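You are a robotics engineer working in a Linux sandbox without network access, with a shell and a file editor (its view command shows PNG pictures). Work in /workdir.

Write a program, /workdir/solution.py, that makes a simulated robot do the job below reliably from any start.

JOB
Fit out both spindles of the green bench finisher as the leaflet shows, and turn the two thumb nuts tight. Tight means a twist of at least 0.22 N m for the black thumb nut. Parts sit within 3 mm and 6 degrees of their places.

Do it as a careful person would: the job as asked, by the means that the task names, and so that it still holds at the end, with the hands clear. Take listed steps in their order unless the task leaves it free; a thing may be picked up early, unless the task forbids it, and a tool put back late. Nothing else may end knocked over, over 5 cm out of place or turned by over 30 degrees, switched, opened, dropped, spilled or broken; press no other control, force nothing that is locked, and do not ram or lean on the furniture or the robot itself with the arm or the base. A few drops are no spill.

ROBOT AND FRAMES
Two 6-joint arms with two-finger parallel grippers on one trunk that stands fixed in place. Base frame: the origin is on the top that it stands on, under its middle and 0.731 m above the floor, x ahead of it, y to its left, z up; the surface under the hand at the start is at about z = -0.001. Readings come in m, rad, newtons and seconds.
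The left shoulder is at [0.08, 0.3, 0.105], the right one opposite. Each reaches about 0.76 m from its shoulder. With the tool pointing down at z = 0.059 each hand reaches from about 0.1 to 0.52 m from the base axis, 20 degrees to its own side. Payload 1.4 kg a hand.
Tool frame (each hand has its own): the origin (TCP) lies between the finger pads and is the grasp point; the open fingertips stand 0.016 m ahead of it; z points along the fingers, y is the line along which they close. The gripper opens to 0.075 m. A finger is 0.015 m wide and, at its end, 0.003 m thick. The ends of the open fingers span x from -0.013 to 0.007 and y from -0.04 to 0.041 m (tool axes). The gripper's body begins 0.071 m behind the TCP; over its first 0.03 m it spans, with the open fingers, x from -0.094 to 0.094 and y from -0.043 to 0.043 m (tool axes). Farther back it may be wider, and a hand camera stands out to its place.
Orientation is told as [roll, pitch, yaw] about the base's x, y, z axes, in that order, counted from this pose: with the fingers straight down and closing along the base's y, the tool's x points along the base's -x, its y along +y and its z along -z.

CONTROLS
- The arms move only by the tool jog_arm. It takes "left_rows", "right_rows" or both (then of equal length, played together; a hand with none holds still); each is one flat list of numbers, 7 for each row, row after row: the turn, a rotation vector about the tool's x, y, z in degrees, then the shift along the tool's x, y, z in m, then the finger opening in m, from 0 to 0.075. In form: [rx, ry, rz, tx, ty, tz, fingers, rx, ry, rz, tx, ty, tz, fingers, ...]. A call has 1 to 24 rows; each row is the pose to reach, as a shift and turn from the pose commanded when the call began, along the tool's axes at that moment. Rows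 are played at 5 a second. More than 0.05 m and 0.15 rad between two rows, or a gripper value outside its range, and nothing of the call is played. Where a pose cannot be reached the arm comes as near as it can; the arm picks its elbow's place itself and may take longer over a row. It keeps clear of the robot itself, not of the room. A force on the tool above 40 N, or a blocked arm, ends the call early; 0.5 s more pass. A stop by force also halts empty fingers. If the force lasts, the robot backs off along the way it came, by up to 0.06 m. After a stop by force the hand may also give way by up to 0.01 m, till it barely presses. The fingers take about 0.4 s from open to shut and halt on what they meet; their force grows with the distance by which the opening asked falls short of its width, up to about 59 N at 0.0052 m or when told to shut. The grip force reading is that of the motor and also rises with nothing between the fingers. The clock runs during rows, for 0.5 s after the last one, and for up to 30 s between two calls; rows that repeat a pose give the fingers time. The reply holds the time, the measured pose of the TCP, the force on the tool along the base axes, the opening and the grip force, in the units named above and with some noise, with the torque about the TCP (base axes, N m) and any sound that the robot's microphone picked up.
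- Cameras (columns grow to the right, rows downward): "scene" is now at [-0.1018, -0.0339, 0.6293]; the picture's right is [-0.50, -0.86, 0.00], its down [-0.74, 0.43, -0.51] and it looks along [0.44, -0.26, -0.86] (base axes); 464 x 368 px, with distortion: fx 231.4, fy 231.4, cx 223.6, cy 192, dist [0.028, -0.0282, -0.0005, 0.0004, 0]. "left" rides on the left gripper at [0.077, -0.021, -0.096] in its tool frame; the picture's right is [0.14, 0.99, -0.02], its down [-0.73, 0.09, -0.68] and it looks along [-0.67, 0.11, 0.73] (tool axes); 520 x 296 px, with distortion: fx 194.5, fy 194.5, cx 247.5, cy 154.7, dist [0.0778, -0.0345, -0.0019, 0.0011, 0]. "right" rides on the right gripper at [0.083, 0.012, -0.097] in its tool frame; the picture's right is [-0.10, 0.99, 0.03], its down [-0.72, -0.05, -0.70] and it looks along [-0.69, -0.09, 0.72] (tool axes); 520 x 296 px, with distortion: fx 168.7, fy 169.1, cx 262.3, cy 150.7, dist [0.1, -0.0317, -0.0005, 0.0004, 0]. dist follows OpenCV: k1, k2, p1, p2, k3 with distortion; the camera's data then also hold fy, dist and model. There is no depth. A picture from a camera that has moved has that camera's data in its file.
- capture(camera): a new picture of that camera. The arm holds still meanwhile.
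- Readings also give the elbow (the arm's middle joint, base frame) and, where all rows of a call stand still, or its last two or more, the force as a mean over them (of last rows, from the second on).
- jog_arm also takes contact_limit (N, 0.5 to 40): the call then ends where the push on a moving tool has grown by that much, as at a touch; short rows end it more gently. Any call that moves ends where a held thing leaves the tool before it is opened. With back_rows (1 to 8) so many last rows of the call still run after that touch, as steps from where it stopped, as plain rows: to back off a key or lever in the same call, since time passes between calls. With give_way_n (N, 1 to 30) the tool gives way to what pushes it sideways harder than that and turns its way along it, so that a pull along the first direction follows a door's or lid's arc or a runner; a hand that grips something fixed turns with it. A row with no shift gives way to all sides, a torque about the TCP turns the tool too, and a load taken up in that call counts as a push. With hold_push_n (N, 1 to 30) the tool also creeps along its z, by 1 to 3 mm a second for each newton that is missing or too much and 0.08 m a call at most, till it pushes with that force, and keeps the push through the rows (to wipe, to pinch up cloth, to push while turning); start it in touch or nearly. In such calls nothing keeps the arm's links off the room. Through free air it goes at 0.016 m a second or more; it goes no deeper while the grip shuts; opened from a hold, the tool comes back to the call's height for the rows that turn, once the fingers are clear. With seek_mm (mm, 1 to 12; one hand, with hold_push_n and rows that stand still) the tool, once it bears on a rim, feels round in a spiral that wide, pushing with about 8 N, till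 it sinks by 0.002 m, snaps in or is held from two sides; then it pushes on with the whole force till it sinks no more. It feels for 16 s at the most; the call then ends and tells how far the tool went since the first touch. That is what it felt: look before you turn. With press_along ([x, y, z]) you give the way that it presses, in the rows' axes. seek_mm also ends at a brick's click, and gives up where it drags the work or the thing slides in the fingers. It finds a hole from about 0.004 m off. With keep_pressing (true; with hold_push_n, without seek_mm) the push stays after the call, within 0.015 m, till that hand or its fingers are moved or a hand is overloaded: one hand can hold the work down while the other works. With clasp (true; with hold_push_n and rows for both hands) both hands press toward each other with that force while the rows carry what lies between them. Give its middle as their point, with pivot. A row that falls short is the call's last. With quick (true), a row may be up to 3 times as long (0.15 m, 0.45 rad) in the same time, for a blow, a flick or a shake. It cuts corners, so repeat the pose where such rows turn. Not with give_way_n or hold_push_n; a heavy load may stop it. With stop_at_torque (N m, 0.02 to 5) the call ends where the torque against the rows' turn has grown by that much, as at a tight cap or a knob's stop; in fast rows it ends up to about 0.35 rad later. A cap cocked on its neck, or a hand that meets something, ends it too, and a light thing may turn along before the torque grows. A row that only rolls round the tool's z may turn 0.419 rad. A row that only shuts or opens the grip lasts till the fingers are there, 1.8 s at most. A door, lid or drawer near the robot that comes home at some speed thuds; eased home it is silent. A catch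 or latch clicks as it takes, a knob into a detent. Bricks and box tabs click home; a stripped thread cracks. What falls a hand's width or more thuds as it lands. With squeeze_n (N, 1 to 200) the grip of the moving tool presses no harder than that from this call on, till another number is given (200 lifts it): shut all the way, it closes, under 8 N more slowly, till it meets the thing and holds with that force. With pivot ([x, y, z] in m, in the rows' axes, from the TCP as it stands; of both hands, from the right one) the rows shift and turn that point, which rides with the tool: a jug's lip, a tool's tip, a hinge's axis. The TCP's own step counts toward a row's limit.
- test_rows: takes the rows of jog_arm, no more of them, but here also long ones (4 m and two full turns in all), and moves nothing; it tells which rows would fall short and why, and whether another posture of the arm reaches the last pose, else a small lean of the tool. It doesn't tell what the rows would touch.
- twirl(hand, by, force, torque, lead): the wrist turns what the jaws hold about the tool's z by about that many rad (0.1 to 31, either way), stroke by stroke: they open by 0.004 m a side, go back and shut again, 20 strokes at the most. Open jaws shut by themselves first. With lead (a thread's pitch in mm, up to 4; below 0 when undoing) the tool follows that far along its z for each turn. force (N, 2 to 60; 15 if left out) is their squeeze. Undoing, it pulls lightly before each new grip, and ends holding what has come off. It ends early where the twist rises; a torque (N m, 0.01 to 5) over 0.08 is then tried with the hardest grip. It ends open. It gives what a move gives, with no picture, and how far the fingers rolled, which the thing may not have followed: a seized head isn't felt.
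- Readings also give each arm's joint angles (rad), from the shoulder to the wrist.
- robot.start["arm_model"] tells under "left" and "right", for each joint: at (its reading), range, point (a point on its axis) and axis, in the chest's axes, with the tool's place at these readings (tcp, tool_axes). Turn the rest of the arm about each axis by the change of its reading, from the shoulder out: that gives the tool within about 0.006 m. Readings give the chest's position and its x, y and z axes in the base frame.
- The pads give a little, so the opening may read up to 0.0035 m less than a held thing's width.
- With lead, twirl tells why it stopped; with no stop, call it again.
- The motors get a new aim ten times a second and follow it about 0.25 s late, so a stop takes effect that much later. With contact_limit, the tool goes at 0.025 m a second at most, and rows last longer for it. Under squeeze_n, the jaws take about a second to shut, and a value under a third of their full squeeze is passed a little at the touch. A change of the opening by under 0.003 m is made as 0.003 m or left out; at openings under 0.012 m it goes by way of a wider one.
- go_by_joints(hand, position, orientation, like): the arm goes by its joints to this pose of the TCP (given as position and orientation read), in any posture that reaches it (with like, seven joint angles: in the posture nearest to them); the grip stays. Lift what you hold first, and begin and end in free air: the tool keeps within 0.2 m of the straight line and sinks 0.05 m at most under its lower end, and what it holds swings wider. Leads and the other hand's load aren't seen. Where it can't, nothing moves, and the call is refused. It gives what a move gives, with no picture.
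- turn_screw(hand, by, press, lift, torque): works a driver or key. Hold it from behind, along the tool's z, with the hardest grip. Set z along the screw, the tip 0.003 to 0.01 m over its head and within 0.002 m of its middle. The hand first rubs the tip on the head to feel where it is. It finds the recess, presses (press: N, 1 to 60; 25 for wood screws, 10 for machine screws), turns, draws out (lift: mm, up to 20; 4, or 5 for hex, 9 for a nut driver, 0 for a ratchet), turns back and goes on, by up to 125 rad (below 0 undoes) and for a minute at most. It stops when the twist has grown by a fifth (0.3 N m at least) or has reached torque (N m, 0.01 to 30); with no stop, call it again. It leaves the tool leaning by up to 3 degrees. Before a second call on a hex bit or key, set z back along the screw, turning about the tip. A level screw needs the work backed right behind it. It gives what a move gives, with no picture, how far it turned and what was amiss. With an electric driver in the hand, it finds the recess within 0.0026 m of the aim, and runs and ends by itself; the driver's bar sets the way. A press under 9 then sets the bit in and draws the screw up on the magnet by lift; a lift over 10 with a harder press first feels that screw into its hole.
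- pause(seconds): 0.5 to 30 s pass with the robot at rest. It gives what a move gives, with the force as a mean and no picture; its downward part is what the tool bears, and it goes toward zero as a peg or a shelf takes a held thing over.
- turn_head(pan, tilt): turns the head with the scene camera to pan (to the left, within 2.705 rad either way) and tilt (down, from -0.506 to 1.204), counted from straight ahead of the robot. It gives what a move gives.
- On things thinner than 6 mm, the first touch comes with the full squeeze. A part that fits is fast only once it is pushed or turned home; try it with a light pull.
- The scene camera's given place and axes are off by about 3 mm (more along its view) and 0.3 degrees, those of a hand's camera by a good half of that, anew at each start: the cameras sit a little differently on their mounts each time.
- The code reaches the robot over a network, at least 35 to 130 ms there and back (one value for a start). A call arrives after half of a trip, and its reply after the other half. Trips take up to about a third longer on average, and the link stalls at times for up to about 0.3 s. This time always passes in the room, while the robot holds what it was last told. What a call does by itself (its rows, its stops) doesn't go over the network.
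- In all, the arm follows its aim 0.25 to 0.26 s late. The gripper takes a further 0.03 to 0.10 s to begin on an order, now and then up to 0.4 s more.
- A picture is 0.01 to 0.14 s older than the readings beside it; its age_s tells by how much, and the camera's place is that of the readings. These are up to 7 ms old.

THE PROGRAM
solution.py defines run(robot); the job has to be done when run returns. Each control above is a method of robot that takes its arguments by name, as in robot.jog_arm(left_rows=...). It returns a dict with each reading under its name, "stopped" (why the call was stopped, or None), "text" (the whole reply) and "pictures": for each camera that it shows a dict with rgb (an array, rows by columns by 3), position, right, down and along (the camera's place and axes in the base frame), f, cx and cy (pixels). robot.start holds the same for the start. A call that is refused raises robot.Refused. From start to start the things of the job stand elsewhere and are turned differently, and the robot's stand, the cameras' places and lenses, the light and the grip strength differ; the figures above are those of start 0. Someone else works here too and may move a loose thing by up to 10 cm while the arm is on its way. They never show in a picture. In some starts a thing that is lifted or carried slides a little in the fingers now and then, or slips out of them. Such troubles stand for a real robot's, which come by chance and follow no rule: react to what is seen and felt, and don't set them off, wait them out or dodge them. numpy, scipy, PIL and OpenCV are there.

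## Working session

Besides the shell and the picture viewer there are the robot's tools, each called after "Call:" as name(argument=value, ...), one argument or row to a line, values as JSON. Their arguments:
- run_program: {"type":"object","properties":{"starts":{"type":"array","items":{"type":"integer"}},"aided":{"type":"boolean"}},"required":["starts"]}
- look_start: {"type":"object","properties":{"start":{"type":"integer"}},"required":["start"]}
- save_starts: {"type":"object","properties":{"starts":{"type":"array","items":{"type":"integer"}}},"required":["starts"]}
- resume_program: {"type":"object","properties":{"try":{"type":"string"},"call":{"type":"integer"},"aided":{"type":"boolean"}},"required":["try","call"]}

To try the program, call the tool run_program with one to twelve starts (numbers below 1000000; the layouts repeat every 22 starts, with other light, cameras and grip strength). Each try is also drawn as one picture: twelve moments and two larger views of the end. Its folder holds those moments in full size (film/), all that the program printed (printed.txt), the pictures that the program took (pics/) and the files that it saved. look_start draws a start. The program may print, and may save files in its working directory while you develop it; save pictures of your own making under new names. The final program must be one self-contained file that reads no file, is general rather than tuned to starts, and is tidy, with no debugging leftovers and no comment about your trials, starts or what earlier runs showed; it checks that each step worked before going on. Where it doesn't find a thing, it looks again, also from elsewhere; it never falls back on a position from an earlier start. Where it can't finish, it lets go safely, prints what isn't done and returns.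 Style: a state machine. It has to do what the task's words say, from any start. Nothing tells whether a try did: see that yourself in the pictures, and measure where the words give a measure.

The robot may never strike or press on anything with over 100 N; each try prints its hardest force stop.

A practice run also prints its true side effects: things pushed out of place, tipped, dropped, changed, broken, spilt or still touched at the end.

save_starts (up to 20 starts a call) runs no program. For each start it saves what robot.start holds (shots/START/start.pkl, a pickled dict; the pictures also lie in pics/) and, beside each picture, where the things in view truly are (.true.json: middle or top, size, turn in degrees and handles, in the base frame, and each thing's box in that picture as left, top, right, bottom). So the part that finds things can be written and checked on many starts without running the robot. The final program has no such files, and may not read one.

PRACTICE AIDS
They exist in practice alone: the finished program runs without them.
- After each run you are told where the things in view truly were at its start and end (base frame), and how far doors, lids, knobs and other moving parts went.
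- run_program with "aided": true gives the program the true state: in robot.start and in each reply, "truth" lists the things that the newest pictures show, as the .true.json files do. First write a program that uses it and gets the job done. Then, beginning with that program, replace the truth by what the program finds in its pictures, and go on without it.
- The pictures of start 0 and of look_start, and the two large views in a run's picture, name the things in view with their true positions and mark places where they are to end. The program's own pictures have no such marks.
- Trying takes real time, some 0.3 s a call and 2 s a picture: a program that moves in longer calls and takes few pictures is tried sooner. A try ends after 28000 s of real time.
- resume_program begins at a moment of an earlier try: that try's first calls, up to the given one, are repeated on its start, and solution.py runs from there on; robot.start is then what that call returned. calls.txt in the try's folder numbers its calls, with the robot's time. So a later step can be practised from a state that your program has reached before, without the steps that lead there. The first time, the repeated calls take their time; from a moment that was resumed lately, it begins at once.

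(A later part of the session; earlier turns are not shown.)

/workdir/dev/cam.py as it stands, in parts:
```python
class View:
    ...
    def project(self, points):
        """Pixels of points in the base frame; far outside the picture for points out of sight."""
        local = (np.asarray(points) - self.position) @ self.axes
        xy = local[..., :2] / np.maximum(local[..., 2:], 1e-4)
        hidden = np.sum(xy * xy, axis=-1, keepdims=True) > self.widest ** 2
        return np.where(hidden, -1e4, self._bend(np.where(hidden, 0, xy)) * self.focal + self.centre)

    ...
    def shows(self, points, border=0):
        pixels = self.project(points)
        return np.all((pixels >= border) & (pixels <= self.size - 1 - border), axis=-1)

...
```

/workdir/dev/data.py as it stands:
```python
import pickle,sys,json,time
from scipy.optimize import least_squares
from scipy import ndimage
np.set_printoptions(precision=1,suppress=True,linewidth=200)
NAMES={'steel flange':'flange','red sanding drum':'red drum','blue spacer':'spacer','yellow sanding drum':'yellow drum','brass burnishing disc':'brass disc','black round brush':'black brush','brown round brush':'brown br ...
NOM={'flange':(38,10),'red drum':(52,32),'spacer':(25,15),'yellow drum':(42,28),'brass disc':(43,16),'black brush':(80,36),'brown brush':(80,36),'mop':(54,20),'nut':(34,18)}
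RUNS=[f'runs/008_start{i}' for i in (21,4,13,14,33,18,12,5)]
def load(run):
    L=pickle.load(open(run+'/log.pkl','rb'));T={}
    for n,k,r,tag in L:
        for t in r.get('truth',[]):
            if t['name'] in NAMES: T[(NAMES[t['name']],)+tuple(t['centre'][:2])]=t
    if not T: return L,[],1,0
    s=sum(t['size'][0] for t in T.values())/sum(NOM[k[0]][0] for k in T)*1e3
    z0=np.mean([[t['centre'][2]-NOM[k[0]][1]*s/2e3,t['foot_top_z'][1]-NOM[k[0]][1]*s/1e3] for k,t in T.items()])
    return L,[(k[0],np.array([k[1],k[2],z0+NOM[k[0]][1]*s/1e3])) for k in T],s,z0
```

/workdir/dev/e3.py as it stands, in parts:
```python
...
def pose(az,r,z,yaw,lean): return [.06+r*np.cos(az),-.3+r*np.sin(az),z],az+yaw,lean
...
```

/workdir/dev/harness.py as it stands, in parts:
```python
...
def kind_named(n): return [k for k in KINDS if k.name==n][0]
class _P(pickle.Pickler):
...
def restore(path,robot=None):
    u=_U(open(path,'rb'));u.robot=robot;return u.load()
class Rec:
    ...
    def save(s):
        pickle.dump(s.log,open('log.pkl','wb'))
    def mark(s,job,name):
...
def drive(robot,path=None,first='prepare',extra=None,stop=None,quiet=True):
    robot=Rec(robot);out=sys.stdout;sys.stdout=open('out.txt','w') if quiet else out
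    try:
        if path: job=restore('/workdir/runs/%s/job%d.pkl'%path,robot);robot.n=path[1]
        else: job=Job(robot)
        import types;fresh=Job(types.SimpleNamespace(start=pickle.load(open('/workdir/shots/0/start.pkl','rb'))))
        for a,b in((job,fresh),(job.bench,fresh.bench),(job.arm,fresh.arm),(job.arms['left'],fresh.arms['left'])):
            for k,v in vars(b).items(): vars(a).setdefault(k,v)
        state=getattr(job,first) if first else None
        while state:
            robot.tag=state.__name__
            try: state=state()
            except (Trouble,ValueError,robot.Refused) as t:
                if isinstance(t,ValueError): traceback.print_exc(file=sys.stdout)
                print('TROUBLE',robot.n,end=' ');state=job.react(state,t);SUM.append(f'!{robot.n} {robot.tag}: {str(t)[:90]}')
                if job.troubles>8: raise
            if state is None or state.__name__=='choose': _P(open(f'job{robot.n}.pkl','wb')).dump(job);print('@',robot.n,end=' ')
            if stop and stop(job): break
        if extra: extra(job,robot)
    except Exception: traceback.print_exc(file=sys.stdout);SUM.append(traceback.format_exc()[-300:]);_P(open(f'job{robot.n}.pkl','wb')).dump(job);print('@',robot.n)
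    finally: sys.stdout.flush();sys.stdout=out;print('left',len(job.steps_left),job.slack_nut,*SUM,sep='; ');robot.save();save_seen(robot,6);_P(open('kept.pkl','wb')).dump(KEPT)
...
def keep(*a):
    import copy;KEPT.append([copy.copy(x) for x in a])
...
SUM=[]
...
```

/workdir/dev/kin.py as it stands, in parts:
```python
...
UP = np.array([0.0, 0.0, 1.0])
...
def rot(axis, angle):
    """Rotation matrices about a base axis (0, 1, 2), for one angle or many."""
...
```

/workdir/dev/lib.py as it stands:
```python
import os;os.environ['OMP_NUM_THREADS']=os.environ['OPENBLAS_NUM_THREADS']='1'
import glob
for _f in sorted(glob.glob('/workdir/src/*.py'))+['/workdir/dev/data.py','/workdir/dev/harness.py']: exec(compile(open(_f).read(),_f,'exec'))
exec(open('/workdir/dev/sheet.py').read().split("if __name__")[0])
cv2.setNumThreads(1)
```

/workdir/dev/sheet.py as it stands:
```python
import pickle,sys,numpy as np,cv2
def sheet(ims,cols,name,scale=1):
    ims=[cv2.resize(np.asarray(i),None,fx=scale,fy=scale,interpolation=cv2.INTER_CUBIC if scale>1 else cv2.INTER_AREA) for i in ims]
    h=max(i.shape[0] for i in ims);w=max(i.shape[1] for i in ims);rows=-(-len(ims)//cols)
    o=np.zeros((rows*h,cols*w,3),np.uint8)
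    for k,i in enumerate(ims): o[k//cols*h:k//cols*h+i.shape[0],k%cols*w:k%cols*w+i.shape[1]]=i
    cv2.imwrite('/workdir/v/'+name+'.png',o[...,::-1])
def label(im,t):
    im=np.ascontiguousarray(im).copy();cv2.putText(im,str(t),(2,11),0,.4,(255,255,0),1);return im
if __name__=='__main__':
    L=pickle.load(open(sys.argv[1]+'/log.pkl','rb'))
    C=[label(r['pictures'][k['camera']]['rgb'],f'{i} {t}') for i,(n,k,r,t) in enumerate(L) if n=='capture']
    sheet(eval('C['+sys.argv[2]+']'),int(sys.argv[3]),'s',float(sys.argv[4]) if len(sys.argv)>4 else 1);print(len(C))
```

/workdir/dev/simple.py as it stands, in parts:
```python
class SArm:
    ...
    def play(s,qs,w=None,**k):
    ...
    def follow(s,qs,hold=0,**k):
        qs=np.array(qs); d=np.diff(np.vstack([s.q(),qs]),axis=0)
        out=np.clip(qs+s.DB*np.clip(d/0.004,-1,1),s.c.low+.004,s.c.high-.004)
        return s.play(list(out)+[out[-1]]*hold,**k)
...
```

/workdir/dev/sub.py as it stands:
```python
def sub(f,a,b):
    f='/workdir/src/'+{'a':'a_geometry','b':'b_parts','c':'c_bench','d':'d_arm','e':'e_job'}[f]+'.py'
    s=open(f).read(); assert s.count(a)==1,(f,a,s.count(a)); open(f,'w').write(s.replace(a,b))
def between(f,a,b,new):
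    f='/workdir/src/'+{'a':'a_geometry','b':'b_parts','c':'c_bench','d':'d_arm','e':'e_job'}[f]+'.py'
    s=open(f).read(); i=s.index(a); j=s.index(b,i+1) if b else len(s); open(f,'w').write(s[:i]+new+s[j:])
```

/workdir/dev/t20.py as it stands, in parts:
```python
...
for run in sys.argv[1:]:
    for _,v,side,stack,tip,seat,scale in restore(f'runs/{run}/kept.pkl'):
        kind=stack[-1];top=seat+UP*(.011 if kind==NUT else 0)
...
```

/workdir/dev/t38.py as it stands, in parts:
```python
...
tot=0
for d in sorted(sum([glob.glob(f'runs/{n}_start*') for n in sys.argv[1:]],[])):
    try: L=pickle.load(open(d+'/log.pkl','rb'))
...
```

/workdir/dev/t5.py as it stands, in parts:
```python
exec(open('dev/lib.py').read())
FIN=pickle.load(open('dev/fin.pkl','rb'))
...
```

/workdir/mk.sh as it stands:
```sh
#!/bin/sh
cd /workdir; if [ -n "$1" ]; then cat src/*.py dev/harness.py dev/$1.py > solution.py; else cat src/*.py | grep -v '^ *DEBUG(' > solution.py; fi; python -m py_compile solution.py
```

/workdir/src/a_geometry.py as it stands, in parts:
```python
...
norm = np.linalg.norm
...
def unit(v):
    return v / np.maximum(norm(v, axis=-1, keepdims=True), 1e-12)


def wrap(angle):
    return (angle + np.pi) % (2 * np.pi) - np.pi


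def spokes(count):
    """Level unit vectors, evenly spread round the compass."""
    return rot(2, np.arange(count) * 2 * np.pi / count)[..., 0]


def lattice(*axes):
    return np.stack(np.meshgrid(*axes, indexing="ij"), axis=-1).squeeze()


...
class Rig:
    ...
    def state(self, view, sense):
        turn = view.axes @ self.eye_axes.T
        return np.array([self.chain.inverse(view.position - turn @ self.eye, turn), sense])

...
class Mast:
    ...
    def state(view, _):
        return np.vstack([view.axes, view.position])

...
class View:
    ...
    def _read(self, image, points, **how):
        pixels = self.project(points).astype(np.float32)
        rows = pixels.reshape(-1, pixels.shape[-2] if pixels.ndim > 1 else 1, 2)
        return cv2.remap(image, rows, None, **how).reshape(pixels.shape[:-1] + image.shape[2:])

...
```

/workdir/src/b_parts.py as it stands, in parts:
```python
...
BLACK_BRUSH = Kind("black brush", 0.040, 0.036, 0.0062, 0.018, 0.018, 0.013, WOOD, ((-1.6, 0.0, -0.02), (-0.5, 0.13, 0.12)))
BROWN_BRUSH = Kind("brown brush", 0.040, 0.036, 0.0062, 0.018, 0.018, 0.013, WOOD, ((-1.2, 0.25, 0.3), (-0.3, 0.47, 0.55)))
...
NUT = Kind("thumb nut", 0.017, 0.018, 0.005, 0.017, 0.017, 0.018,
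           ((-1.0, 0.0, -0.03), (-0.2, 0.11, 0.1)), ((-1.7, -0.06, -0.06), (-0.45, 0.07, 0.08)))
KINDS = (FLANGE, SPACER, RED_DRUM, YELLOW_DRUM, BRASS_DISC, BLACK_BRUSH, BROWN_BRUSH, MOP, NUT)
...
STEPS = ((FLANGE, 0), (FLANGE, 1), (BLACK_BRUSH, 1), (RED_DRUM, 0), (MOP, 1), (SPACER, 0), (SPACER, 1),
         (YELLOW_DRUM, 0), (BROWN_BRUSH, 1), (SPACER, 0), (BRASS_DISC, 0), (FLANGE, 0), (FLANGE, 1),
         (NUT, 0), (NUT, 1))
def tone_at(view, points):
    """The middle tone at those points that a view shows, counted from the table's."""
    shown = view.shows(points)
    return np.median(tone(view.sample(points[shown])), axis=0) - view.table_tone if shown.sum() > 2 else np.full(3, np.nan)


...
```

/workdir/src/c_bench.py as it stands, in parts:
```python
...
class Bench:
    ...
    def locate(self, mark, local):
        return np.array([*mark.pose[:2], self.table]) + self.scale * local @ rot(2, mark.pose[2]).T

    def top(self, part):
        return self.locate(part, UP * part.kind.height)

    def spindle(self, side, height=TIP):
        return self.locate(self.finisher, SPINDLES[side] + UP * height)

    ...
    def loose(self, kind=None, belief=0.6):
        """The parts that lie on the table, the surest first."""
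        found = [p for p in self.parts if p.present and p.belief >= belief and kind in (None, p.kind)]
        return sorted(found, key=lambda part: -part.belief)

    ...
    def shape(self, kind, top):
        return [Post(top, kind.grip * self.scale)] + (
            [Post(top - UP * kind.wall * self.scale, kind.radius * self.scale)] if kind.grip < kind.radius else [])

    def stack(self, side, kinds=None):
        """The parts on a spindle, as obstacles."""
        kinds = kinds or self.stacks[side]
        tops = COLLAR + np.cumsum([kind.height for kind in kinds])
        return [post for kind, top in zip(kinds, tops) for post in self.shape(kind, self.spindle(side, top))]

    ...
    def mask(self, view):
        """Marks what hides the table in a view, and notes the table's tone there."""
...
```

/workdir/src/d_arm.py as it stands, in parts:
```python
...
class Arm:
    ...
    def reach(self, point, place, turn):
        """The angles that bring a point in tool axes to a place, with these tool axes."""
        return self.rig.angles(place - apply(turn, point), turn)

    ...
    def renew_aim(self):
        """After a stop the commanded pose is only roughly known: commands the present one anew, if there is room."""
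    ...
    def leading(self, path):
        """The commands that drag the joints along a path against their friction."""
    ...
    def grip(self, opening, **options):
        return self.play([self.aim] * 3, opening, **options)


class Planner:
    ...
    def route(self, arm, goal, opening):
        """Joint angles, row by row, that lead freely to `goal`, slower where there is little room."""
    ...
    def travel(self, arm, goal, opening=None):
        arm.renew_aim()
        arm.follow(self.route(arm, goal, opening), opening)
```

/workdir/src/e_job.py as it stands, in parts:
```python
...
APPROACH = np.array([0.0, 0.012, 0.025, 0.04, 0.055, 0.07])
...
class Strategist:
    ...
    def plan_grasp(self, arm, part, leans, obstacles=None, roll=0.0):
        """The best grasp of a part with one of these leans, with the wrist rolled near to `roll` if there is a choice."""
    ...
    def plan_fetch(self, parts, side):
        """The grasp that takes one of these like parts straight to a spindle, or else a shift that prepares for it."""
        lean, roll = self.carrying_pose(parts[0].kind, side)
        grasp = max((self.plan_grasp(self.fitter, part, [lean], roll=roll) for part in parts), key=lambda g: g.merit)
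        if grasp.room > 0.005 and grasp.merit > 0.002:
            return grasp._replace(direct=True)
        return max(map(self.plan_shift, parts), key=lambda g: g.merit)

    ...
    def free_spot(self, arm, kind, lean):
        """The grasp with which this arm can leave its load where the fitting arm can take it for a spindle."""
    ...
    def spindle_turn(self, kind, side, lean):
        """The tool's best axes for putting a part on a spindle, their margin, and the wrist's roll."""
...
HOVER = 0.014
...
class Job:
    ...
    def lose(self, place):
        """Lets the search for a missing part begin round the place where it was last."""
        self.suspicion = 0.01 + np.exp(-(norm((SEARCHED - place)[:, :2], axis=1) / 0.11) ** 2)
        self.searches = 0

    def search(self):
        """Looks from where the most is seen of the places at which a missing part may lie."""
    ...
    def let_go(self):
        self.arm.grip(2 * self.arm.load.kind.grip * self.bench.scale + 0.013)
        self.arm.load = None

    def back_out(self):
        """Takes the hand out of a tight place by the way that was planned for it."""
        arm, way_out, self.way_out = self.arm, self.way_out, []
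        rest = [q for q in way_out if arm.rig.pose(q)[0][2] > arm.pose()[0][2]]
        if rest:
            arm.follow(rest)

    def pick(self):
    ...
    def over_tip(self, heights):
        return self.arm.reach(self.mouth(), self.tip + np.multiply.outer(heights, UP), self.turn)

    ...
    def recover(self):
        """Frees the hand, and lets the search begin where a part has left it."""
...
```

```bash
cd /workdir && python - <<'EOF'
exec(open('dev/sub.py').read())
s=open('dev/harness.py').read()
s=s.replace("if state is None or state.__name__=='choose': _P(open(f'job{robot.n}.pkl','wb')).dump(job);print('@',robot.n,end=' ')",
"if state is None or state.__name__=='choose':\n                if state is None or robot.tag in('survey','recover'): _P(open(f'job{robot.n}.pkl','wb')).dump(job)\n                print('@',robot.n,end=' ')")
s=s.replace("""        pickle.dump(s.log,open('log.pkl','wb'))""","""        pickle.dump([(n,k,r if n in('capture','start') else {a:b for a,b in r.items() if a!='pictures'},t) for n,k,r,t in s.log],open('log.pkl','wb'))""")
open('dev/harness.py','w').write(s)
EOF
cat > dev/x_lay.py <<'EOF'
def truth_near(job,kind,place,since):
    best=None
    for n,k,r,t in job.robot.log[since:]:
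        C=[t for t in r.get('truth',[]) if kind.name.split()[-1] in t['name'] and kind.name.split()[0] in t['name']]
        C=[t for t in C if not any(norm(np.array(t['centre'])-o)<.003 for o in job.old)]
        if C: best=min(C,key=lambda t:norm(np.array(t['centre'])[:2]-place[:2]))
    return best
def extra(job,robot):
    rng=np.random.default_rng(int(abs(job.bench.finisher.pose[0])*1e6));arm=job.arm;S=job.strategist;bench=job.bench
    parts=bench.loose()[:15];rng.shuffle(parts)
    for n,part in enumerate(parts):
        kind=part.kind
        lay=n%2==0
        job.old=[np.array(t['centre']) for t in {tuple(t['centre']):t for _,_,r,_ in robot.log for t in r.get('truth',[])}.values()]
        try:
            if not part.present: continue
            side=[s for k,s in STEPS if k==kind][0]
            g=S.plan_grasp(arm,part,[-0.55,-0.6]) if lay else S.plan_fetch([part],side)
            if g.room<.003 or g.arm is not arm or g.part is not part: continue
            job.grasp=g
            if job.pick()==job.choose: continue
            if lay:
                spot=S.free_spot(arm,kind,0.8)
                mid=arm.load.top-arm.load.axis*kind.height*bench.scale/2
                place=bench.locate(spot.part,UP*kind.radius)
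                at=lambda d: arm.reach(mid,place+np.multiply.outer(d,UP),spot.turn)
                job.planner.travel(arm,at(.06));arm.follow(at([.04,.02,.01,.003]));job.way_out=at(APPROACH);job.let_go();job.back_out();z=0
            else:
                job.turn=S.spindle_turn(kind,side,arm.load.lean)[0];job.tip=bench.spindle(side)
                if g.direct and rng.random()<.7:
                    path=job.planner.route(arm,job.over_tip(HOVER),None);k=rng.integers(2,len(path))
                    aims=np.array(arm.leading(path))
                    if k>4: arm.play(aims[:k-3])
                    aims=aims[max(k-3,0):k+2] if k>4 else aims[:k+2]
                    arm.play(aims,arm.width+.008)
                else: arm.grip(arm.width+.008)
                place=arm.pose()[0];z=place[2];job.let_go();arm.renew_aim()
            since=len(robot.log);job.lose(place)
            for v in range(3):
                job.search();view=bench.views[-2];v2=__import__('copy').copy(view);v2.free=view.free.copy();bench.mask(v2)
                keep('view',v2,robot.log[-2][2].get('truth',[]),bench.table,bench.scale,[(p.kind,bench.top(p)) for p in bench.loose()])
            t=truth_near(job,kind,place,since+1)
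            SUM.append(f"{'lay' if lay else 'drop'} {kind.name} z{z*1e3:.0f} "+(f"d{norm(np.array(t['centre'])[:2]-place[:2])*1e3:.0f} h{(t['centre'][2]-bench.table)*1e3:.0f} t{t['tilt']}" if t else '?'))
        except (Trouble,robot.Refused) as e:
            SUM.append('!'+str(e)[:30]);job.recover()
            if arm.load: job.let_go()
def run(robot): drive(robot,stop=lambda job:job.arm.surveyed,extra=extra)
EOF
./mk.sh x_lay
```

```text
(no output)
```

Call:
run_program(
  starts=[3001,3002,3003,3004,3005,3006,3007,3008],
  aided=true,
)

```text
start 3001: the program ran to its end; ended at 970 s after 551 calls; force stops 0; side effects: none; picture: runs/031_start3001/film.png
truly, at the start (base frame, m): steel flange middle [0.189, -0.186, 0.003], turned -1.0 degrees; red sanding drum middle [0.243, -0.114, 0.013], turned -77.0 degrees; yellow sanding drum middle [0.164, -0.049, 0.011], turned -152.0 degrees; blue spacer middle [0.486, -0.478, 0.005], turned 72.0 degrees; brass burnishing disc middle [0.48, -0.13, 0.006], turned -95.0 degrees; steel flange middle [0.204, -0.456, 0.003], turned -111.0 degrees; steel flange middle [0.254, -0.18, 0.003], turned -151.0 degrees; black round brush middle [0.304, -0.536, 0.015], turned -70.0 degrees; white felt mop middle [0.613, -0.611, 0.008], turned 81.0 degrees; blue spacer middle [0.113, -0.458, 0.005], turned -124.0 degrees; brown round brush middle [0.278, -0.324, 0.015], turned -46.0 degrees; steel flange middle [0.562, -0.042, 0.003], turned -143.0 degrees; black thumb nut middle [0.424, -0.15, 0.007], turned -101.0 degrees; black thumb nut middle [0.461, -0.027, 0.007], turned 109.0 degrees; pink heel cup middle [0.472, 0.266, 0.024], turned 1.0 degrees; pink buckle strap middle [0.478, 0.183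, 0.03], turned 1.0 degrees
truly, at the end (base frame, m): steel flange middle [0.152, 0.051, 0.016], turned -179.0 degrees; red sanding drum middle [0.236, -0.141, 0.013], turned -80.0 degrees; blue spacer middle [0.488, -0.308, 0.009], turned -62.0 degrees; yellow sanding drum middle [0.199, -0.054, 0.011], turned -148.0 degrees; blue spacer middle [0.174, -0.544, 0.009], turned -161.0 degrees; brass burnishing disc middle [0.395, -0.151, 0.018], turned 62.0 degrees; steel flange middle [0.204, -0.462, 0.003], turned -111.0 degrees; steel flange middle [0.254, -0.18, 0.003], turned -151.0 degrees; black round brush middle [0.335, -0.563, 0.015], turned 71.0 degrees; white felt mop middle [0.613, -0.611, 0.008], turned 81.0 degrees; brown round brush middle [0.255, -0.378, 0.015], turned -34.0 degrees; steel flange middle [0.537, -0.056, 0.003], turned -142.0 degrees; black thumb nut middle [0.368, -0.141, 0.007], turned 87.0 degrees; black thumb nut middle [0.308, -0.08, 0.014], turned -67.0 degrees; right black outsole middle [0.275, 0.278, 0.017], turned -18.0 degrees; right cream footbed middle [0.345, 0.019, 0.003], turned 3.0 degrees
left; 15; None; lay thumb nut z0 d9 h17 t90; drop spacer z84 d5 h12 t90; lay flange z0 d17 h19 t90; drop flange z71 d3 h6 t0; lay brass disc z0 d15 h20 t90; drop flange z84 d5 h5 t0; drop red drum z136 d25 h15 t0; drop brown brush z163 d75 h17 t0; lay spacer z0 d6 h11 t90; drop spacer z81 d27 h11 t90; lay black brush z0 d48 h17 t0; drop yellow drum z99 d83 h13 t0; lay thumb nut z0 d7 h16 t90

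start 3002: the program ran to its end; ended at 895 s after 528 calls; force stops 2, the hardest at 41 N; side effects: fn coarse01 on the floor; picture: runs/031_start3002/film.png
truly, at the start (base frame, m): steel flange middle [0.504, -0.36, -0.001], turned 178.0 degrees; red sanding drum middle [0.451, 0.004, 0.01], turned 140.0 degrees; blue spacer middle [0.212, -0.513, 0.002], turned -62.0 degrees; yellow sanding drum middle [0.484, -0.471, 0.008], turned 152.0 degrees; blue spacer middle [0.068, -0.155, 0.002], turned 113.0 degrees; brass burnishing disc middle [0.147, -0.359, 0.002], turned -21.0 degrees; steel flange middle [0.294, -0.187, -0.001], turned 31.0 degrees; steel flange middle [0.255, -0.142, -0.001], turned -15.0 degrees; black round brush middle [0.295, -0.367, 0.012], turned 106.0 degrees; white felt mop middle [0.305, -0.26, 0.004], turned 73.0 degrees; blue spacer middle [0.247, 0.028, 0.002], turned -132.0 degrees; brown round brush middle [0.362, -0.491, 0.012], turned -52.0 degrees; black thumb nut middle [0.634, -0.549, 0.003], turned 108.0 degrees; black thumb nut middle [0.432, -0.11, 0.003], turned 45.0 degrees; pink heel cup middle [0.432, 0.323, 0.019], turned 5.0 degrees; pink buckle strap middle [0.444, 0.243, 0.024], turned 5.0 degrees
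truly, at the end (base frame, m): red sanding drum middle [0.341, -0.933, -0.72], turned -67.0 degrees; yellow sanding drum middle [0.525, -0.314, 0.015], turned -83.0 degrees; blue spacer middle [0.123, -0.097, 0.005], turned -162.0 degrees; brass burnishing disc middle [0.121, -0.49, 0.015], turned -9.0 degrees; steel flange middle [0.285, -0.165, -0.001], turned 38.0 degrees; steel flange middle [0.255, -0.142, -0.001], turned -15.0 degrees; black round brush middle [0.311, -0.429, 0.012], turned -179.0 degrees; white felt mop middle [0.323, -0.267, 0.004], turned 70.0 degrees; blue spacer middle [0.249, -0.109, 0.005], turned -104.0 degrees; brown round brush middle [0.14, -0.11, 0.032], turned -167.0 degrees; black thumb nut middle [0.579, -0.546, 0.003], turned 106.0 degrees; black thumb nut middle [0.388, -0.083, 0.011], turned -98.0 degrees; right black outsole middle [0.283, 0.332, 0.013], turned 23.0 degrees; right cream footbed middle [0.311, 0.128, -0.001], turned 6.0 degrees; right cork midsole middle [0.31, 0.232, 0.0], turned -2.0 degrees; pink heel cup middle [0.432, 0.323, 0.019], turned 5.0 degrees
left; 15; None; lay thumb nut z0 d4 h13 t90; drop spacer z89 ?; lay black brush z0 d53 h14 t0; drop mop z184 d32 h6 t0; lay spacer z0 d5 h7 t90; drop flange z221 d22 h1 t0; lay brass disc z0 d10 h18 t90; drop red drum z260 d690 h-717 t0; lay brown brush z0 d5 h36 t90; drop thumb nut z51 d11 h6 t0; !the right arm was stopped in r; drop yellow drum z232 d159 h18 t90; !the right arm was stopped in r

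start 3003: the program ran to its end; ended at 723 s after 428 calls; force stops 0; side effects: none; picture: runs/031_start3003/film.png
truly, at the start (base frame, m): steel flange middle [0.351, -0.124, -0.005], turned -136.0 degrees; red sanding drum middle [0.477, -0.285, 0.006], turned 145.0 degrees; blue spacer middle [0.584, -0.031, -0.002], turned 143.0 degrees; yellow sanding drum middle [0.159, -0.05, 0.004], turned 70.0 degrees; blue spacer middle [0.115, -0.497, -0.002], turned 122.0 degrees; brass burnishing disc middle [0.176, -0.323, -0.002], turned 161.0 degrees; steel flange middle [0.509, 0.008, -0.005], turned -1.0 degrees; black round brush middle [0.237, -0.261, 0.008], turned 21.0 degrees; white felt mop middle [0.465, -0.09, 0.0], turned 49.0 degrees; blue spacer middle [0.315, -0.033, -0.002], turned 87.0 degrees; brown round brush middle [0.368, -0.514, 0.008], turned 151.0 degrees; steel flange middle [0.476, -0.388, -0.005], turned -154.0 degrees; black thumb nut middle [0.372, -0.053, -0.001], turned -2.0 degrees; black thumb nut middle [0.45, -0.562, -0.001], turned 45.0 degrees; pink heel cup middle [0.439, 0.315, 0.015], turned 3.0 degrees; pink buckle strap middle [0.448, 0.235, 0.02], turned 3.0 degrees
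truly, at the end (base frame, m): 
left; 15; None; lay spacer z0 d8 h9 t90; drop flange z220 ?; !the thumb nut is not where it ; lay yellow drum z0 d6 h17 t90; drop spacer z61 d38 h8 t90; lay mop z0 d9 h22 t90; drop brass disc z111 ?; drop black brush z237 ?; lay spacer z0 ?; drop thumb nut z78 ?; drop red drum z84 ?

start 3004: the program ran to its end; ended at 719 s after 424 calls; force stops 0; side effects: none; picture: runs/031_start3004/film.png
truly, at the start (base frame, m): steel flange middle [0.557, 0.162, -0.002], turned 156.0 degrees; red sanding drum middle [0.196, -0.332, 0.01], turned -97.0 degrees; blue spacer middle [0.451, -0.198, 0.001], turned 143.0 degrees; yellow sanding drum middle [0.217, -0.063, 0.008], turned 85.0 degrees; blue spacer middle [0.231, 0.069, 0.001], turned -157.0 degrees; brass burnishing disc middle [0.431, 0.165, 0.002], turned -34.0 degrees; steel flange middle [0.587, 0.086, -0.002], turned 129.0 degrees; steel flange middle [0.414, -0.341, -0.002], turned -101.0 degrees; black round brush middle [0.491, -0.482, 0.012], turned 169.0 degrees; white felt mop middle [0.393, 0.012, 0.004], turned -161.0 degrees; blue spacer middle [0.265, -0.337, 0.001], turned 58.0 degrees; brown round brush middle [0.254, -0.194, 0.012], turned -133.0 degrees; steel flange middle [0.096, -0.137, -0.002], turned -78.0 degrees; black thumb nut middle [0.297, 0.174, 0.003], turned -57.0 degrees; black thumb nut middle [0.28, -0.448, 0.003], turned -1.0 degrees; pink buckle strap middle [0.499, 0.325, 0.025], turned -6.0 degrees
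truly, at the end (base frame, m): steel flange middle [0.557, 0.162, -0.002], turned 156.0 degrees; red sanding drum middle [0.227, -0.196, 0.02], turned -20.0 degrees; blue spacer middle [0.436, -0.213, 0.001], turned -171.0 degrees; yellow sanding drum middle [0.216, -0.083, 0.008], turned 5.0 degrees; blue spacer middle [0.23, 0.051, 0.005], turned -25.0 degrees; brass burnishing disc middle [0.431, 0.165, 0.002], turned -34.0 degrees; steel flange middle [0.587, 0.087, -0.002], turned 129.0 degrees; steel flange middle [0.384, -0.39, 0.012], turned -85.0 degrees; black round brush middle [0.491, -0.482, 0.012], turned 169.0 degrees; white felt mop middle [0.465, -0.042, 0.021], turned 2.0 degrees; blue spacer middle [0.52, -0.013, 0.001], turned -112.0 degrees; brown round brush middle [0.1, 0.136, 0.012], turned -178.0 degrees; steel flange middle [0.112, -0.12, 0.013], turned -165.0 degrees; black thumb nut middle [0.297, 0.174, 0.003], turned -57.0 degrees; right cork midsole middle [0.339, 0.334, 0.0], turned -6.0 degrees; right black outsole middle [0.349, 0.431, 0.011], turned -6.0 degrees
left; 15; None; lay flange z0 d21 h18 t90; drop yellow drum z90 d17 h13 t0; drop thumb nut z85 ?; lay flange z0 d12 h17 t90; drop mop z265 d89 h26 t90; lay brown brush z0 d55 h17 t0; drop spacer z288 d177 h6 t0; lay spacer z0 d6 h10 t90; lay red drum z0 d11 h25 t90; drop spacer z79 d16 h6 t0

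start 3005: the program ran to its end; ended at 685 s after 431 calls; force stops 0; side effects: none; picture: runs/031_start3005/film.png
truly, at the start (base frame, m): steel flange middle [0.231, -0.089, -0.003], turned -75.0 degrees; red sanding drum middle [0.277, -0.244, 0.009], turned 131.0 degrees; yellow sanding drum middle [0.127, -0.004, 0.007], turned 142.0 degrees; blue spacer middle [0.25, -0.035, 0.0], turned -59.0 degrees; brass burnishing disc middle [0.375, -0.034, 0.0], turned 179.0 degrees; steel flange middle [0.246, -0.461, -0.003], turned -171.0 degrees; steel flange middle [0.24, -0.172, -0.003], turned -138.0 degrees; black round brush middle [0.16, -0.389, 0.011], turned 180.0 degrees; white felt mop middle [0.131, -0.073, 0.002], turned 71.0 degrees; blue spacer middle [0.429, -0.084, 0.0], turned 21.0 degrees; brown round brush middle [0.344, -0.559, 0.011], turned -101.0 degrees; steel flange middle [0.173, -0.599, -0.003], turned 23.0 degrees; black thumb nut middle [0.286, -0.377, 0.001], turned -143.0 degrees; black thumb nut middle [0.429, -0.525, 0.001], turned -51.0 degrees; pink heel cup middle [0.462, 0.292, 0.019], turned 0.0 degrees; pink buckle strap middle [0.468, 0.205, 0.024], turned 0.0 degrees
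truly, at the end (base frame, m): 
left; 15; None; lay flange z0 d4 h18 t90; drop black brush z316 d63 h20 t9; lay flange z0 d13 h17 t90; drop flange z231 ?; lay flange z0 d10 h17 t90; drop mop z86 ?; drop yellow drum z253 ?; drop thumb nut z86 ?; drop spacer z208 ?; drop brown brush z91 d28 h18 t0

start 3006: the program ran to its end; ended at 822 s after 533 calls; force stops 0; side effects: none; picture: runs/031_start3006/film.png
truly, at the start (base frame, m): steel flange middle [0.21, -0.23, -0.001], turned -122.0 degrees; red sanding drum middle [0.532, 0.022, 0.011], turned -143.0 degrees; blue spacer middle [0.396, -0.568, 0.002], turned -67.0 degrees; yellow sanding drum middle [0.151, -0.029, 0.009], turned 25.0 degrees; blue spacer middle [0.135, -0.235, 0.002], turned -111.0 degrees; brass burnishing disc middle [0.04, -0.439, 0.002], turned -38.0 degrees; steel flange middle [0.385, -0.076, -0.001], turned 61.0 degrees; steel flange middle [0.29, -0.47, -0.001], turned 18.0 degrees; black round brush middle [0.205, -0.418, 0.013], turned 157.0 degrees; white felt mop middle [0.278, -0.231, 0.005], turned 134.0 degrees; blue spacer middle [0.209, -0.098, 0.002], turned -129.0 degrees; brown round brush middle [0.387, -0.453, 0.013], turned -150.0 degrees; steel flange middle [0.31, -0.556, -0.001], turned -1.0 degrees; black thumb nut middle [0.33, -0.005, 0.004], turned 37.0 degrees; black thumb nut middle [0.582, -0.519, 0.004], turned 99.0 degrees; pink buckle strap middle [0.437, 0.248, 0.023], turned 2.0 degrees
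truly, at the end (base frame, m): steel flange middle [0.236, -0.205, 0.014], turned -20.0 degrees; red sanding drum middle [0.532, 0.022, 0.011], turned -143.0 degrees; blue spacer middle [0.396, -0.568, 0.002], turned -67.0 degrees; yellow sanding drum middle [0.106, -0.414, 0.015], turned -179.0 degrees; blue spacer middle [0.124, -0.114, 0.006], turned 21.0 degrees; brass burnishing disc middle [0.11, -0.49, 0.002], turned -8.0 degrees; steel flange middle [0.382, -0.076, -0.001], turned 56.0 degrees; steel flange middle [0.282, -0.439, -0.001], turned 36.0 degrees; black round brush middle [0.224, -0.397, 0.013], turned 44.0 degrees; white felt mop middle [0.13, -0.076, 0.022], turned 22.0 degrees; blue spacer middle [0.209, -0.098, 0.002], turned -129.0 degrees; brown round brush middle [0.131, -0.59, 0.013], turned -65.0 degrees; steel flange middle [0.353, -0.482, 0.014], turned -87.0 degrees; black thumb nut middle [0.195, 0.22, 0.004], turned 42.0 degrees; black thumb nut middle [0.582, -0.519, 0.004], turned 99.0 degrees; right black outsole middle [0.295, 0.347, 0.012], turned 2.0 degrees
left; 15; None; lay brass disc z0 d13 h21 t90; drop yellow drum z260 d347 h19 t90; lay mop z0 d5 h25 t90; drop black brush z257 d124 h18 t180; drop flange z146 d14 h4 t0; lay brown brush z0 d91 h17 t0; !the right arm was stopped in r; lay spacer z0 d6 h10 t90; drop thumb nut z272 d402 h8 t180; lay flange z0 d6 h18 t90; !the spacer is not in the finge; lay flange z0 d8 h18 t90

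start 3007: the program ran to its end; ended at 763 s after 472 calls; force stops 0; side effects: none; picture: runs/031_start3007/film.png
truly, at the start (base frame, m): steel flange middle [0.469, -0.33, 0.001], turned 170.0 degrees; red sanding drum middle [0.116, -0.03, 0.012], turned 170.0 degrees; blue spacer middle [0.228, -0.132, 0.003], turned 46.0 degrees; yellow sanding drum middle [0.609, 0.191, 0.01], turned 111.0 degrees; brass burnishing disc middle [0.499, -0.273, 0.004], turned 58.0 degrees; steel flange middle [0.349, 0.015, 0.001], turned 118.0 degrees; steel flange middle [0.303, -0.113, 0.001], turned -115.0 degrees; black round brush middle [0.34, -0.371, 0.014], turned -110.0 degrees; white felt mop middle [0.269, 0.088, 0.006], turned 72.0 degrees; blue spacer middle [0.199, -0.027, 0.003], turned 5.0 degrees; brown round brush middle [0.281, -0.241, 0.014], turned -108.0 degrees; steel flange middle [0.445, 0.058, 0.001], turned -97.0 degrees; black thumb nut middle [0.144, -0.233, 0.005], turned -114.0 degrees; black thumb nut middle [0.501, -0.165, 0.005], turned -157.0 degrees; right cream footbed middle [0.344, 0.265, 0.001], turned -2.0 degrees; pink flower strap middle [0.504, 0.274, 0.021], turned -2.0 degrees
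truly, at the end (base frame, m): steel flange middle [0.507, -0.217, 0.001], turned -109.0 degrees; red sanding drum middle [0.117, -0.031, 0.012], turned 171.0 degrees; blue spacer middle [0.23, -0.149, 0.003], turned 86.0 degrees; yellow sanding drum middle [0.609, 0.191, 0.01], turned 111.0 degrees; blue spacer middle [0.288, -0.101, 0.007], turned -47.0 degrees; brass burnishing disc middle [0.482, -0.36, 0.004], turned 58.0 degrees; steel flange middle [0.349, 0.015, 0.001], turned 118.0 degrees; steel flange middle [0.305, -0.07, 0.001], turned 139.0 degrees; black round brush middle [0.368, -0.364, 0.014], turned 123.0 degrees; white felt mop middle [0.267, 0.088, 0.006], turned 73.0 degrees; blue spacer middle [0.199, -0.029, 0.003], turned 5.0 degrees; brown round brush middle [0.144, -0.312, 0.014], turned -102.0 degrees; steel flange middle [0.172, 0.055, 0.015], turned -137.0 degrees; black thumb nut middle [0.182, -0.104, 0.005], turned -90.0 degrees; black thumb nut middle [0.501, -0.165, 0.005], turned -157.0 degrees; right cork midsole middle [0.336, 0.363, 0.003], turned -2.0 degrees
left; 15; None; lay spacer z0 d8 h11 t90; drop flange z289 d147 h6 t0; lay thumb nut z0 d36 h10 t0; !the brass disc is not where it; lay flange z0 d7 h19 t90; drop spacer z83 ?; lay spacer z0 d7 h11 t90; drop brown brush z244 d276 h18 t180; drop mop z83 ?; lay flange z0 d7 h19 t90; drop red drum z115 ?; lay black brush z0 d55 h18 t0

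start 3008: the program ran to its end; ended at 762 s after 490 calls; force stops 0; side effects: none; picture: runs/031_start3008/film.png
truly, at the start (base frame, m): steel flange middle [0.369, -0.509, 0.004], turned 29.0 degrees; red sanding drum middle [0.219, -0.07, 0.014], turned -35.0 degrees; blue spacer middle [0.103, -0.014, 0.006], turned -36.0 degrees; yellow sanding drum middle [0.112, 0.089, 0.013], turned 89.0 degrees; blue spacer middle [0.205, -0.145, 0.006], turned 7.0 degrees; brass burnishing disc middle [0.166, -0.305, 0.007], turned 105.0 degrees; steel flange middle [0.402, 0.04, 0.004], turned -40.0 degrees; steel flange middle [0.096, -0.157, 0.004], turned -135.0 degrees; black round brush middle [0.157, -0.454, 0.016], turned 10.0 degrees; white felt mop middle [0.319, 0.028, 0.009], turned 32.0 degrees; blue spacer middle [0.041, -0.072, 0.006], turned -18.0 degrees; brown round brush middle [0.3, -0.397, 0.016], turned -97.0 degrees; steel flange middle [0.069, -0.454, 0.004], turned -118.0 degrees; black thumb nut middle [0.255, 0.015, 0.008], turned -40.0 degrees; black thumb nut middle [0.23, -0.316, 0.008], turned 90.0 degrees; pink buckle strap middle [0.405, 0.29, 0.03], turned 1.0 degrees
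truly, at the end (base frame, m): red sanding drum middle [0.219, -0.085, 0.014], turned -30.0 degrees; blue spacer middle [0.128, -0.018, 0.01], turned 47.0 degrees; yellow sanding drum middle [0.263, 0.033, 0.013], turned 53.0 degrees; brass burnishing disc middle [0.166, -0.305, 0.007], turned 105.0 degrees; steel flange middle [0.376, 0.005, 0.004], turned -51.0 degrees; steel flange middle [0.078, -0.118, 0.017], turned 22.0 degrees; black round brush middle [0.157, -0.445, 0.016], turned 9.0 degrees; white felt mop middle [0.161, 0.039, 0.025], turned -14.0 degrees; blue spacer middle [0.041, -0.072, 0.006], turned -18.0 degrees; brown round brush middle [0.237, -0.185, 0.02], turned 64.0 degrees; steel flange middle [0.069, -0.454, 0.004], turned -118.0 degrees; black thumb nut middle [0.27, -0.006, 0.015], turned -30.0 degrees; black thumb nut middle [0.23, -0.316, 0.008], turned 90.0 degrees; right black outsole middle [0.267, 0.392, 0.016], turned 24.0 degrees; right cork midsole middle [0.222, 0.278, 0.006], turned -4.0 degrees; pink heel cup middle [0.398, 0.373, 0.025], turned 1.0 degrees
left; 15; None; lay flange z0 d12 h19 t90; drop spacer z87 d52 h12 t90; lay thumb nut z0 d9 h17 t90; !no free way for the arm; !the right arm was short of its; drop black brush z158 d29 h18 t0; lay spacer z0 d8 h12 t90; drop yellow drum z214 d150 h15 t180; lay mop z0 d4 h27 t90; drop flange z71 d15 h6 t0; lay brown brush z0 d42 h22 t15; drop red drum z93 d11 h16 t0; drop flange z85 d49 h6 t0
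```

```bash
cd /workdir && cat > dev/lay.py <<'EOF'
exec(open('dev/lib.py').read())
TN={**{k:v for k,v in NAMES.items()},'black thumb nut':'thumb nut'}
def laydata(runs=('031',)):
    D=[]
    for d in sorted(sum([glob.glob(f'runs/{n}_start*') for n in runs],[])):
        for k in restore(d+'/kept.pkl'):
            if k[0]!='view' or not k[2]: continue
            _,view,truth,table,scale,known=k
            T=[(kind_named(TN[t['name']]),np.array(t['centre']),t['tilt'],np.radians(t['yaw']+90)) for t in truth if t['name'] in TN]
            D.append((d[-4:],view,T,table,scale,known))
    return D
def crop(v,c,half=28,zoom=3,text='',pts=None):
    c0=np.clip(v.project(c).round().astype(int),half,np.array(v.rgb.shape[1::-1])-half)-half
    im=cv2.resize(v.rgb[c0[1]:c0[1]+2*half,c0[0]:c0[0]+2*half],None,fx=zoom,fy=zoom,interpolation=cv2.INTER_CUBIC)
    if pts is not None:
        for u in v.project(pts).reshape(-1,2): cv2.circle(im,tuple(((u-c0+.5)*zoom).astype(int).tolist()),0,(255,0,255),-1)
    cv2.putText(im,str(text),(2,11),0,.4,(255,255,0),1);return im
EOF
cat > dev/t41.py <<'EOF'
exec(open('dev/lay.py').read())
D=laydata();print(len(D));ims=defaultdict(list);seen=Counter()
for run,v,T,table,scale,known in D:
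    for kind,c,tilt,yaw in T:
        if tilt>60 and v.shows(c+spokes(8)*kind.radius).all() and unit(v.position-c)[2]>.6:
            key=(run,kind.name,tuple(c.round(2)));seen[key]+=1
            if seen[key]<=2: ims[kind.name,tilt>120].append(crop(v,c,text=f'{run} {kind.name[:7]} {tilt}',half=24))
print({k:len(v) for k,v in ims.items()})
rng=np.random.default_rng(0)
sheet(sum([[v[i] for i in rng.permutation(len(v))[:6 if not k[1] else 3]] for k,v in sorted(ims.items())],[]),9,'s')
EOF
python dev/t41.py
```

```text
214
{('thumb nut', False): 12, ('spacer', False): 24, ('flange', False): 26, ('brass disc', False): 6, ('brown brush', False): 2, ('yellow drum', False): 4, ('mop', False): 7, ('red drum', False): 2, ('thumb nut', True): 1, ('black brush', True): 2, ('spacer', True): 2, ('brown brush', True): 1, ('yellow drum', True): 2}
```

View /workdir/v/s.png

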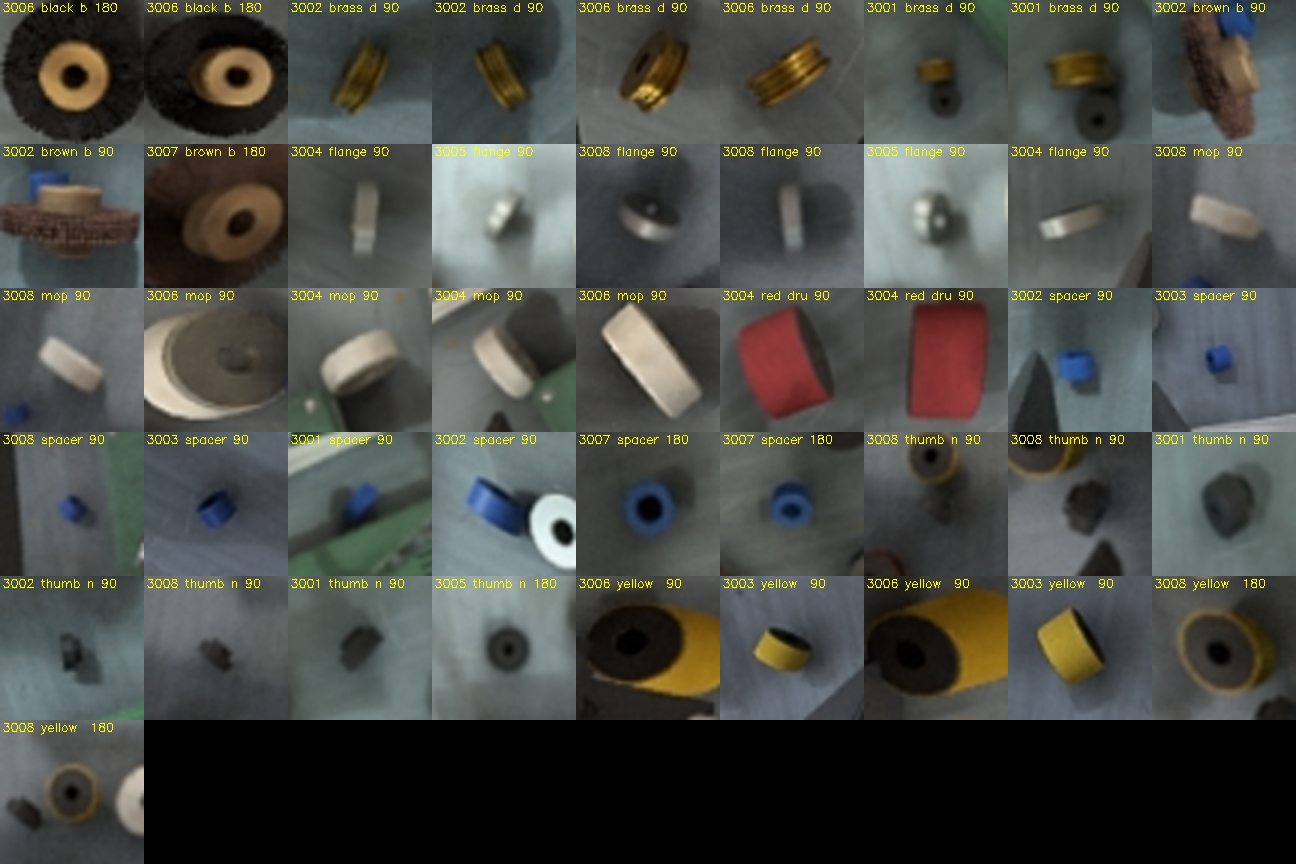

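```bash
cd /workdir && cat > dev/t42.py <<'EOF'
exec(open('dev/lay.py').read())
TREAD={k:k.height for k in KINDS};TREAD.update({NUT:.012,BLACK_BRUSH:.014,BROWN_BRUSH:.014})
SQ=spokes(24)[:,:2]@rot(2,np.pi/24)[:2,:2];SQ=SQ/np.abs(SQ).max(axis=1,keepdims=True)
def tread_points(view,centres,yaws,kind,scale,uv):
    axes=rot(2,yaws)[...,0];aside=unit(np.cross(axes,view.position-centres));toward=np.cross(aside,axes)
    local=np.column_stack([uv[:,0]*kind.radius,np.sqrt(1-uv[:,0]**2)*kind.radius,uv[:,1]*TREAD[kind]/2])*scale
    return centres[:,None]+local@np.stack([aside,toward,axes],axis=1)
def field(view):
    flat=cv2.GaussianBlur(np.log(view.rgb+np.float32(15)),(0,0),0.6)
    g=(cv2.Sobel(flat,-1,1,0)+1j*cv2.Sobel(flat,-1,0,1))/8
    f=(g*g).mean(axis=2)/((np.abs(g)**2).mean(axis=2)+0.03**2)*view.free
    return np.dstack([f.real,f.imag]).astype(np.float32)
def score(view,F,centres,yaws,kind,scale):
    P=tread_points(view,centres,yaws,kind,scale,SQ);px=view.project(P)@[1,1j]
    t=np.roll(px,1,axis=1)-np.roll(px,-1,axis=1)
    f=view._read(F,P,interpolation=cv2.INTER_LINEAR)@[1,-1j]
    return -(f*np.exp(2j*np.angle(t))).real.mean(axis=1)
if __name__=='__main__':
  D=laydata();ims=[];R=defaultdict(list)
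  for run,v,T,table,scale,known in D:
    F=field(v)
    for kind,c,tilt,yaw in T:
        if 60<tilt<120 and v.shows(c+spokes(8)*kind.radius).all() and unit(v.position-c)[2]>.6:
            G=lattice(np.arange(-.008,.0081,.001),np.arange(-.008,.0081,.001),np.arange(0,np.pi,.1)).reshape(-1,3)
            C=np.column_stack([G[:,:2]+c[:2],np.full(len(G),table+kind.radius*scale)]);s=score(v,F,C,G[:,2],kind,scale);b=s.argmax()
            P=tread_points(v,C[b:b+1],G[b:b+1,2],kind,scale,SQ)[0];tn=tone_at(v,tread_points(v,C[b:b+1],G[b:b+1,2],kind,scale,SQ*.5)[0])
            R[kind.name].append([s[b]*100,norm(G[b,:2])*1e3,np.degrees(abs(wrap(2*(G[b,2]-yaw))/2)),*tn*100])
            ims.append(crop(v,c,24,3,f'{s[b]:.2f}',P))
  for k,r in R.items():
    r=np.array(r);print(k,len(r),'score',np.percentile(r[:,0],[0,25,50,100]).round(),'d',np.percentile(r[:,1],[50,100]),'yaw',np.percentile(r[:,2],[50,80,100]).round(),'tone',r[:,3:].min(0).round(),r[:,3:].max(0).round())
EOF
python dev/t42.py
```

```text
thumb nut 36 score [46. 54. 60. 82.] d [ 5. 10.] yaw [ 6. 19. 62.] tone [-94.   1.  -1.] [-42.   9.  12.]
spacer 93 score [35. 59. 67. 83.] d [2.8 8.6] yaw [ 4. 10. 72.] tone [-74. -42. -75.] [16. 38. 41.]
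flange 70 score [32. 46. 53. 80.] d [ 2.8 10. ] yaw [ 4. 10. 47.] tone [-35.  -1.  -1.] [53.  7. 13.]
brass disc 28 score [49. 61. 66. 77.] d [2.  6.4] yaw [ 3.  5. 13.] tone [-125.   28.   86.] [-41.  35. 123.]
brown brush 4 score [57. 66. 73. 81.] d [3.4 4.5] yaw [3. 6. 6.] tone [-103.   28.   27.] [-48.  38.  34.]
yellow drum 18 score [49. 78. 81. 88.] d [2.2 7. ] yaw [3. 5. 6.] tone [-46.  21. 113.] [  6.  31. 143.]
mop 17 score [61. 74. 78. 93.] d [2.2 6.1] yaw [ 2.  6. 11.] tone [39.  5. 10.] [69.  9. 14.]
red drum 4 score [83. 85. 85. 87.] d [3.5 4.2] yaw [3. 4. 4.] tone [-38.  86.  40.] [-12.  88.  44.]
```

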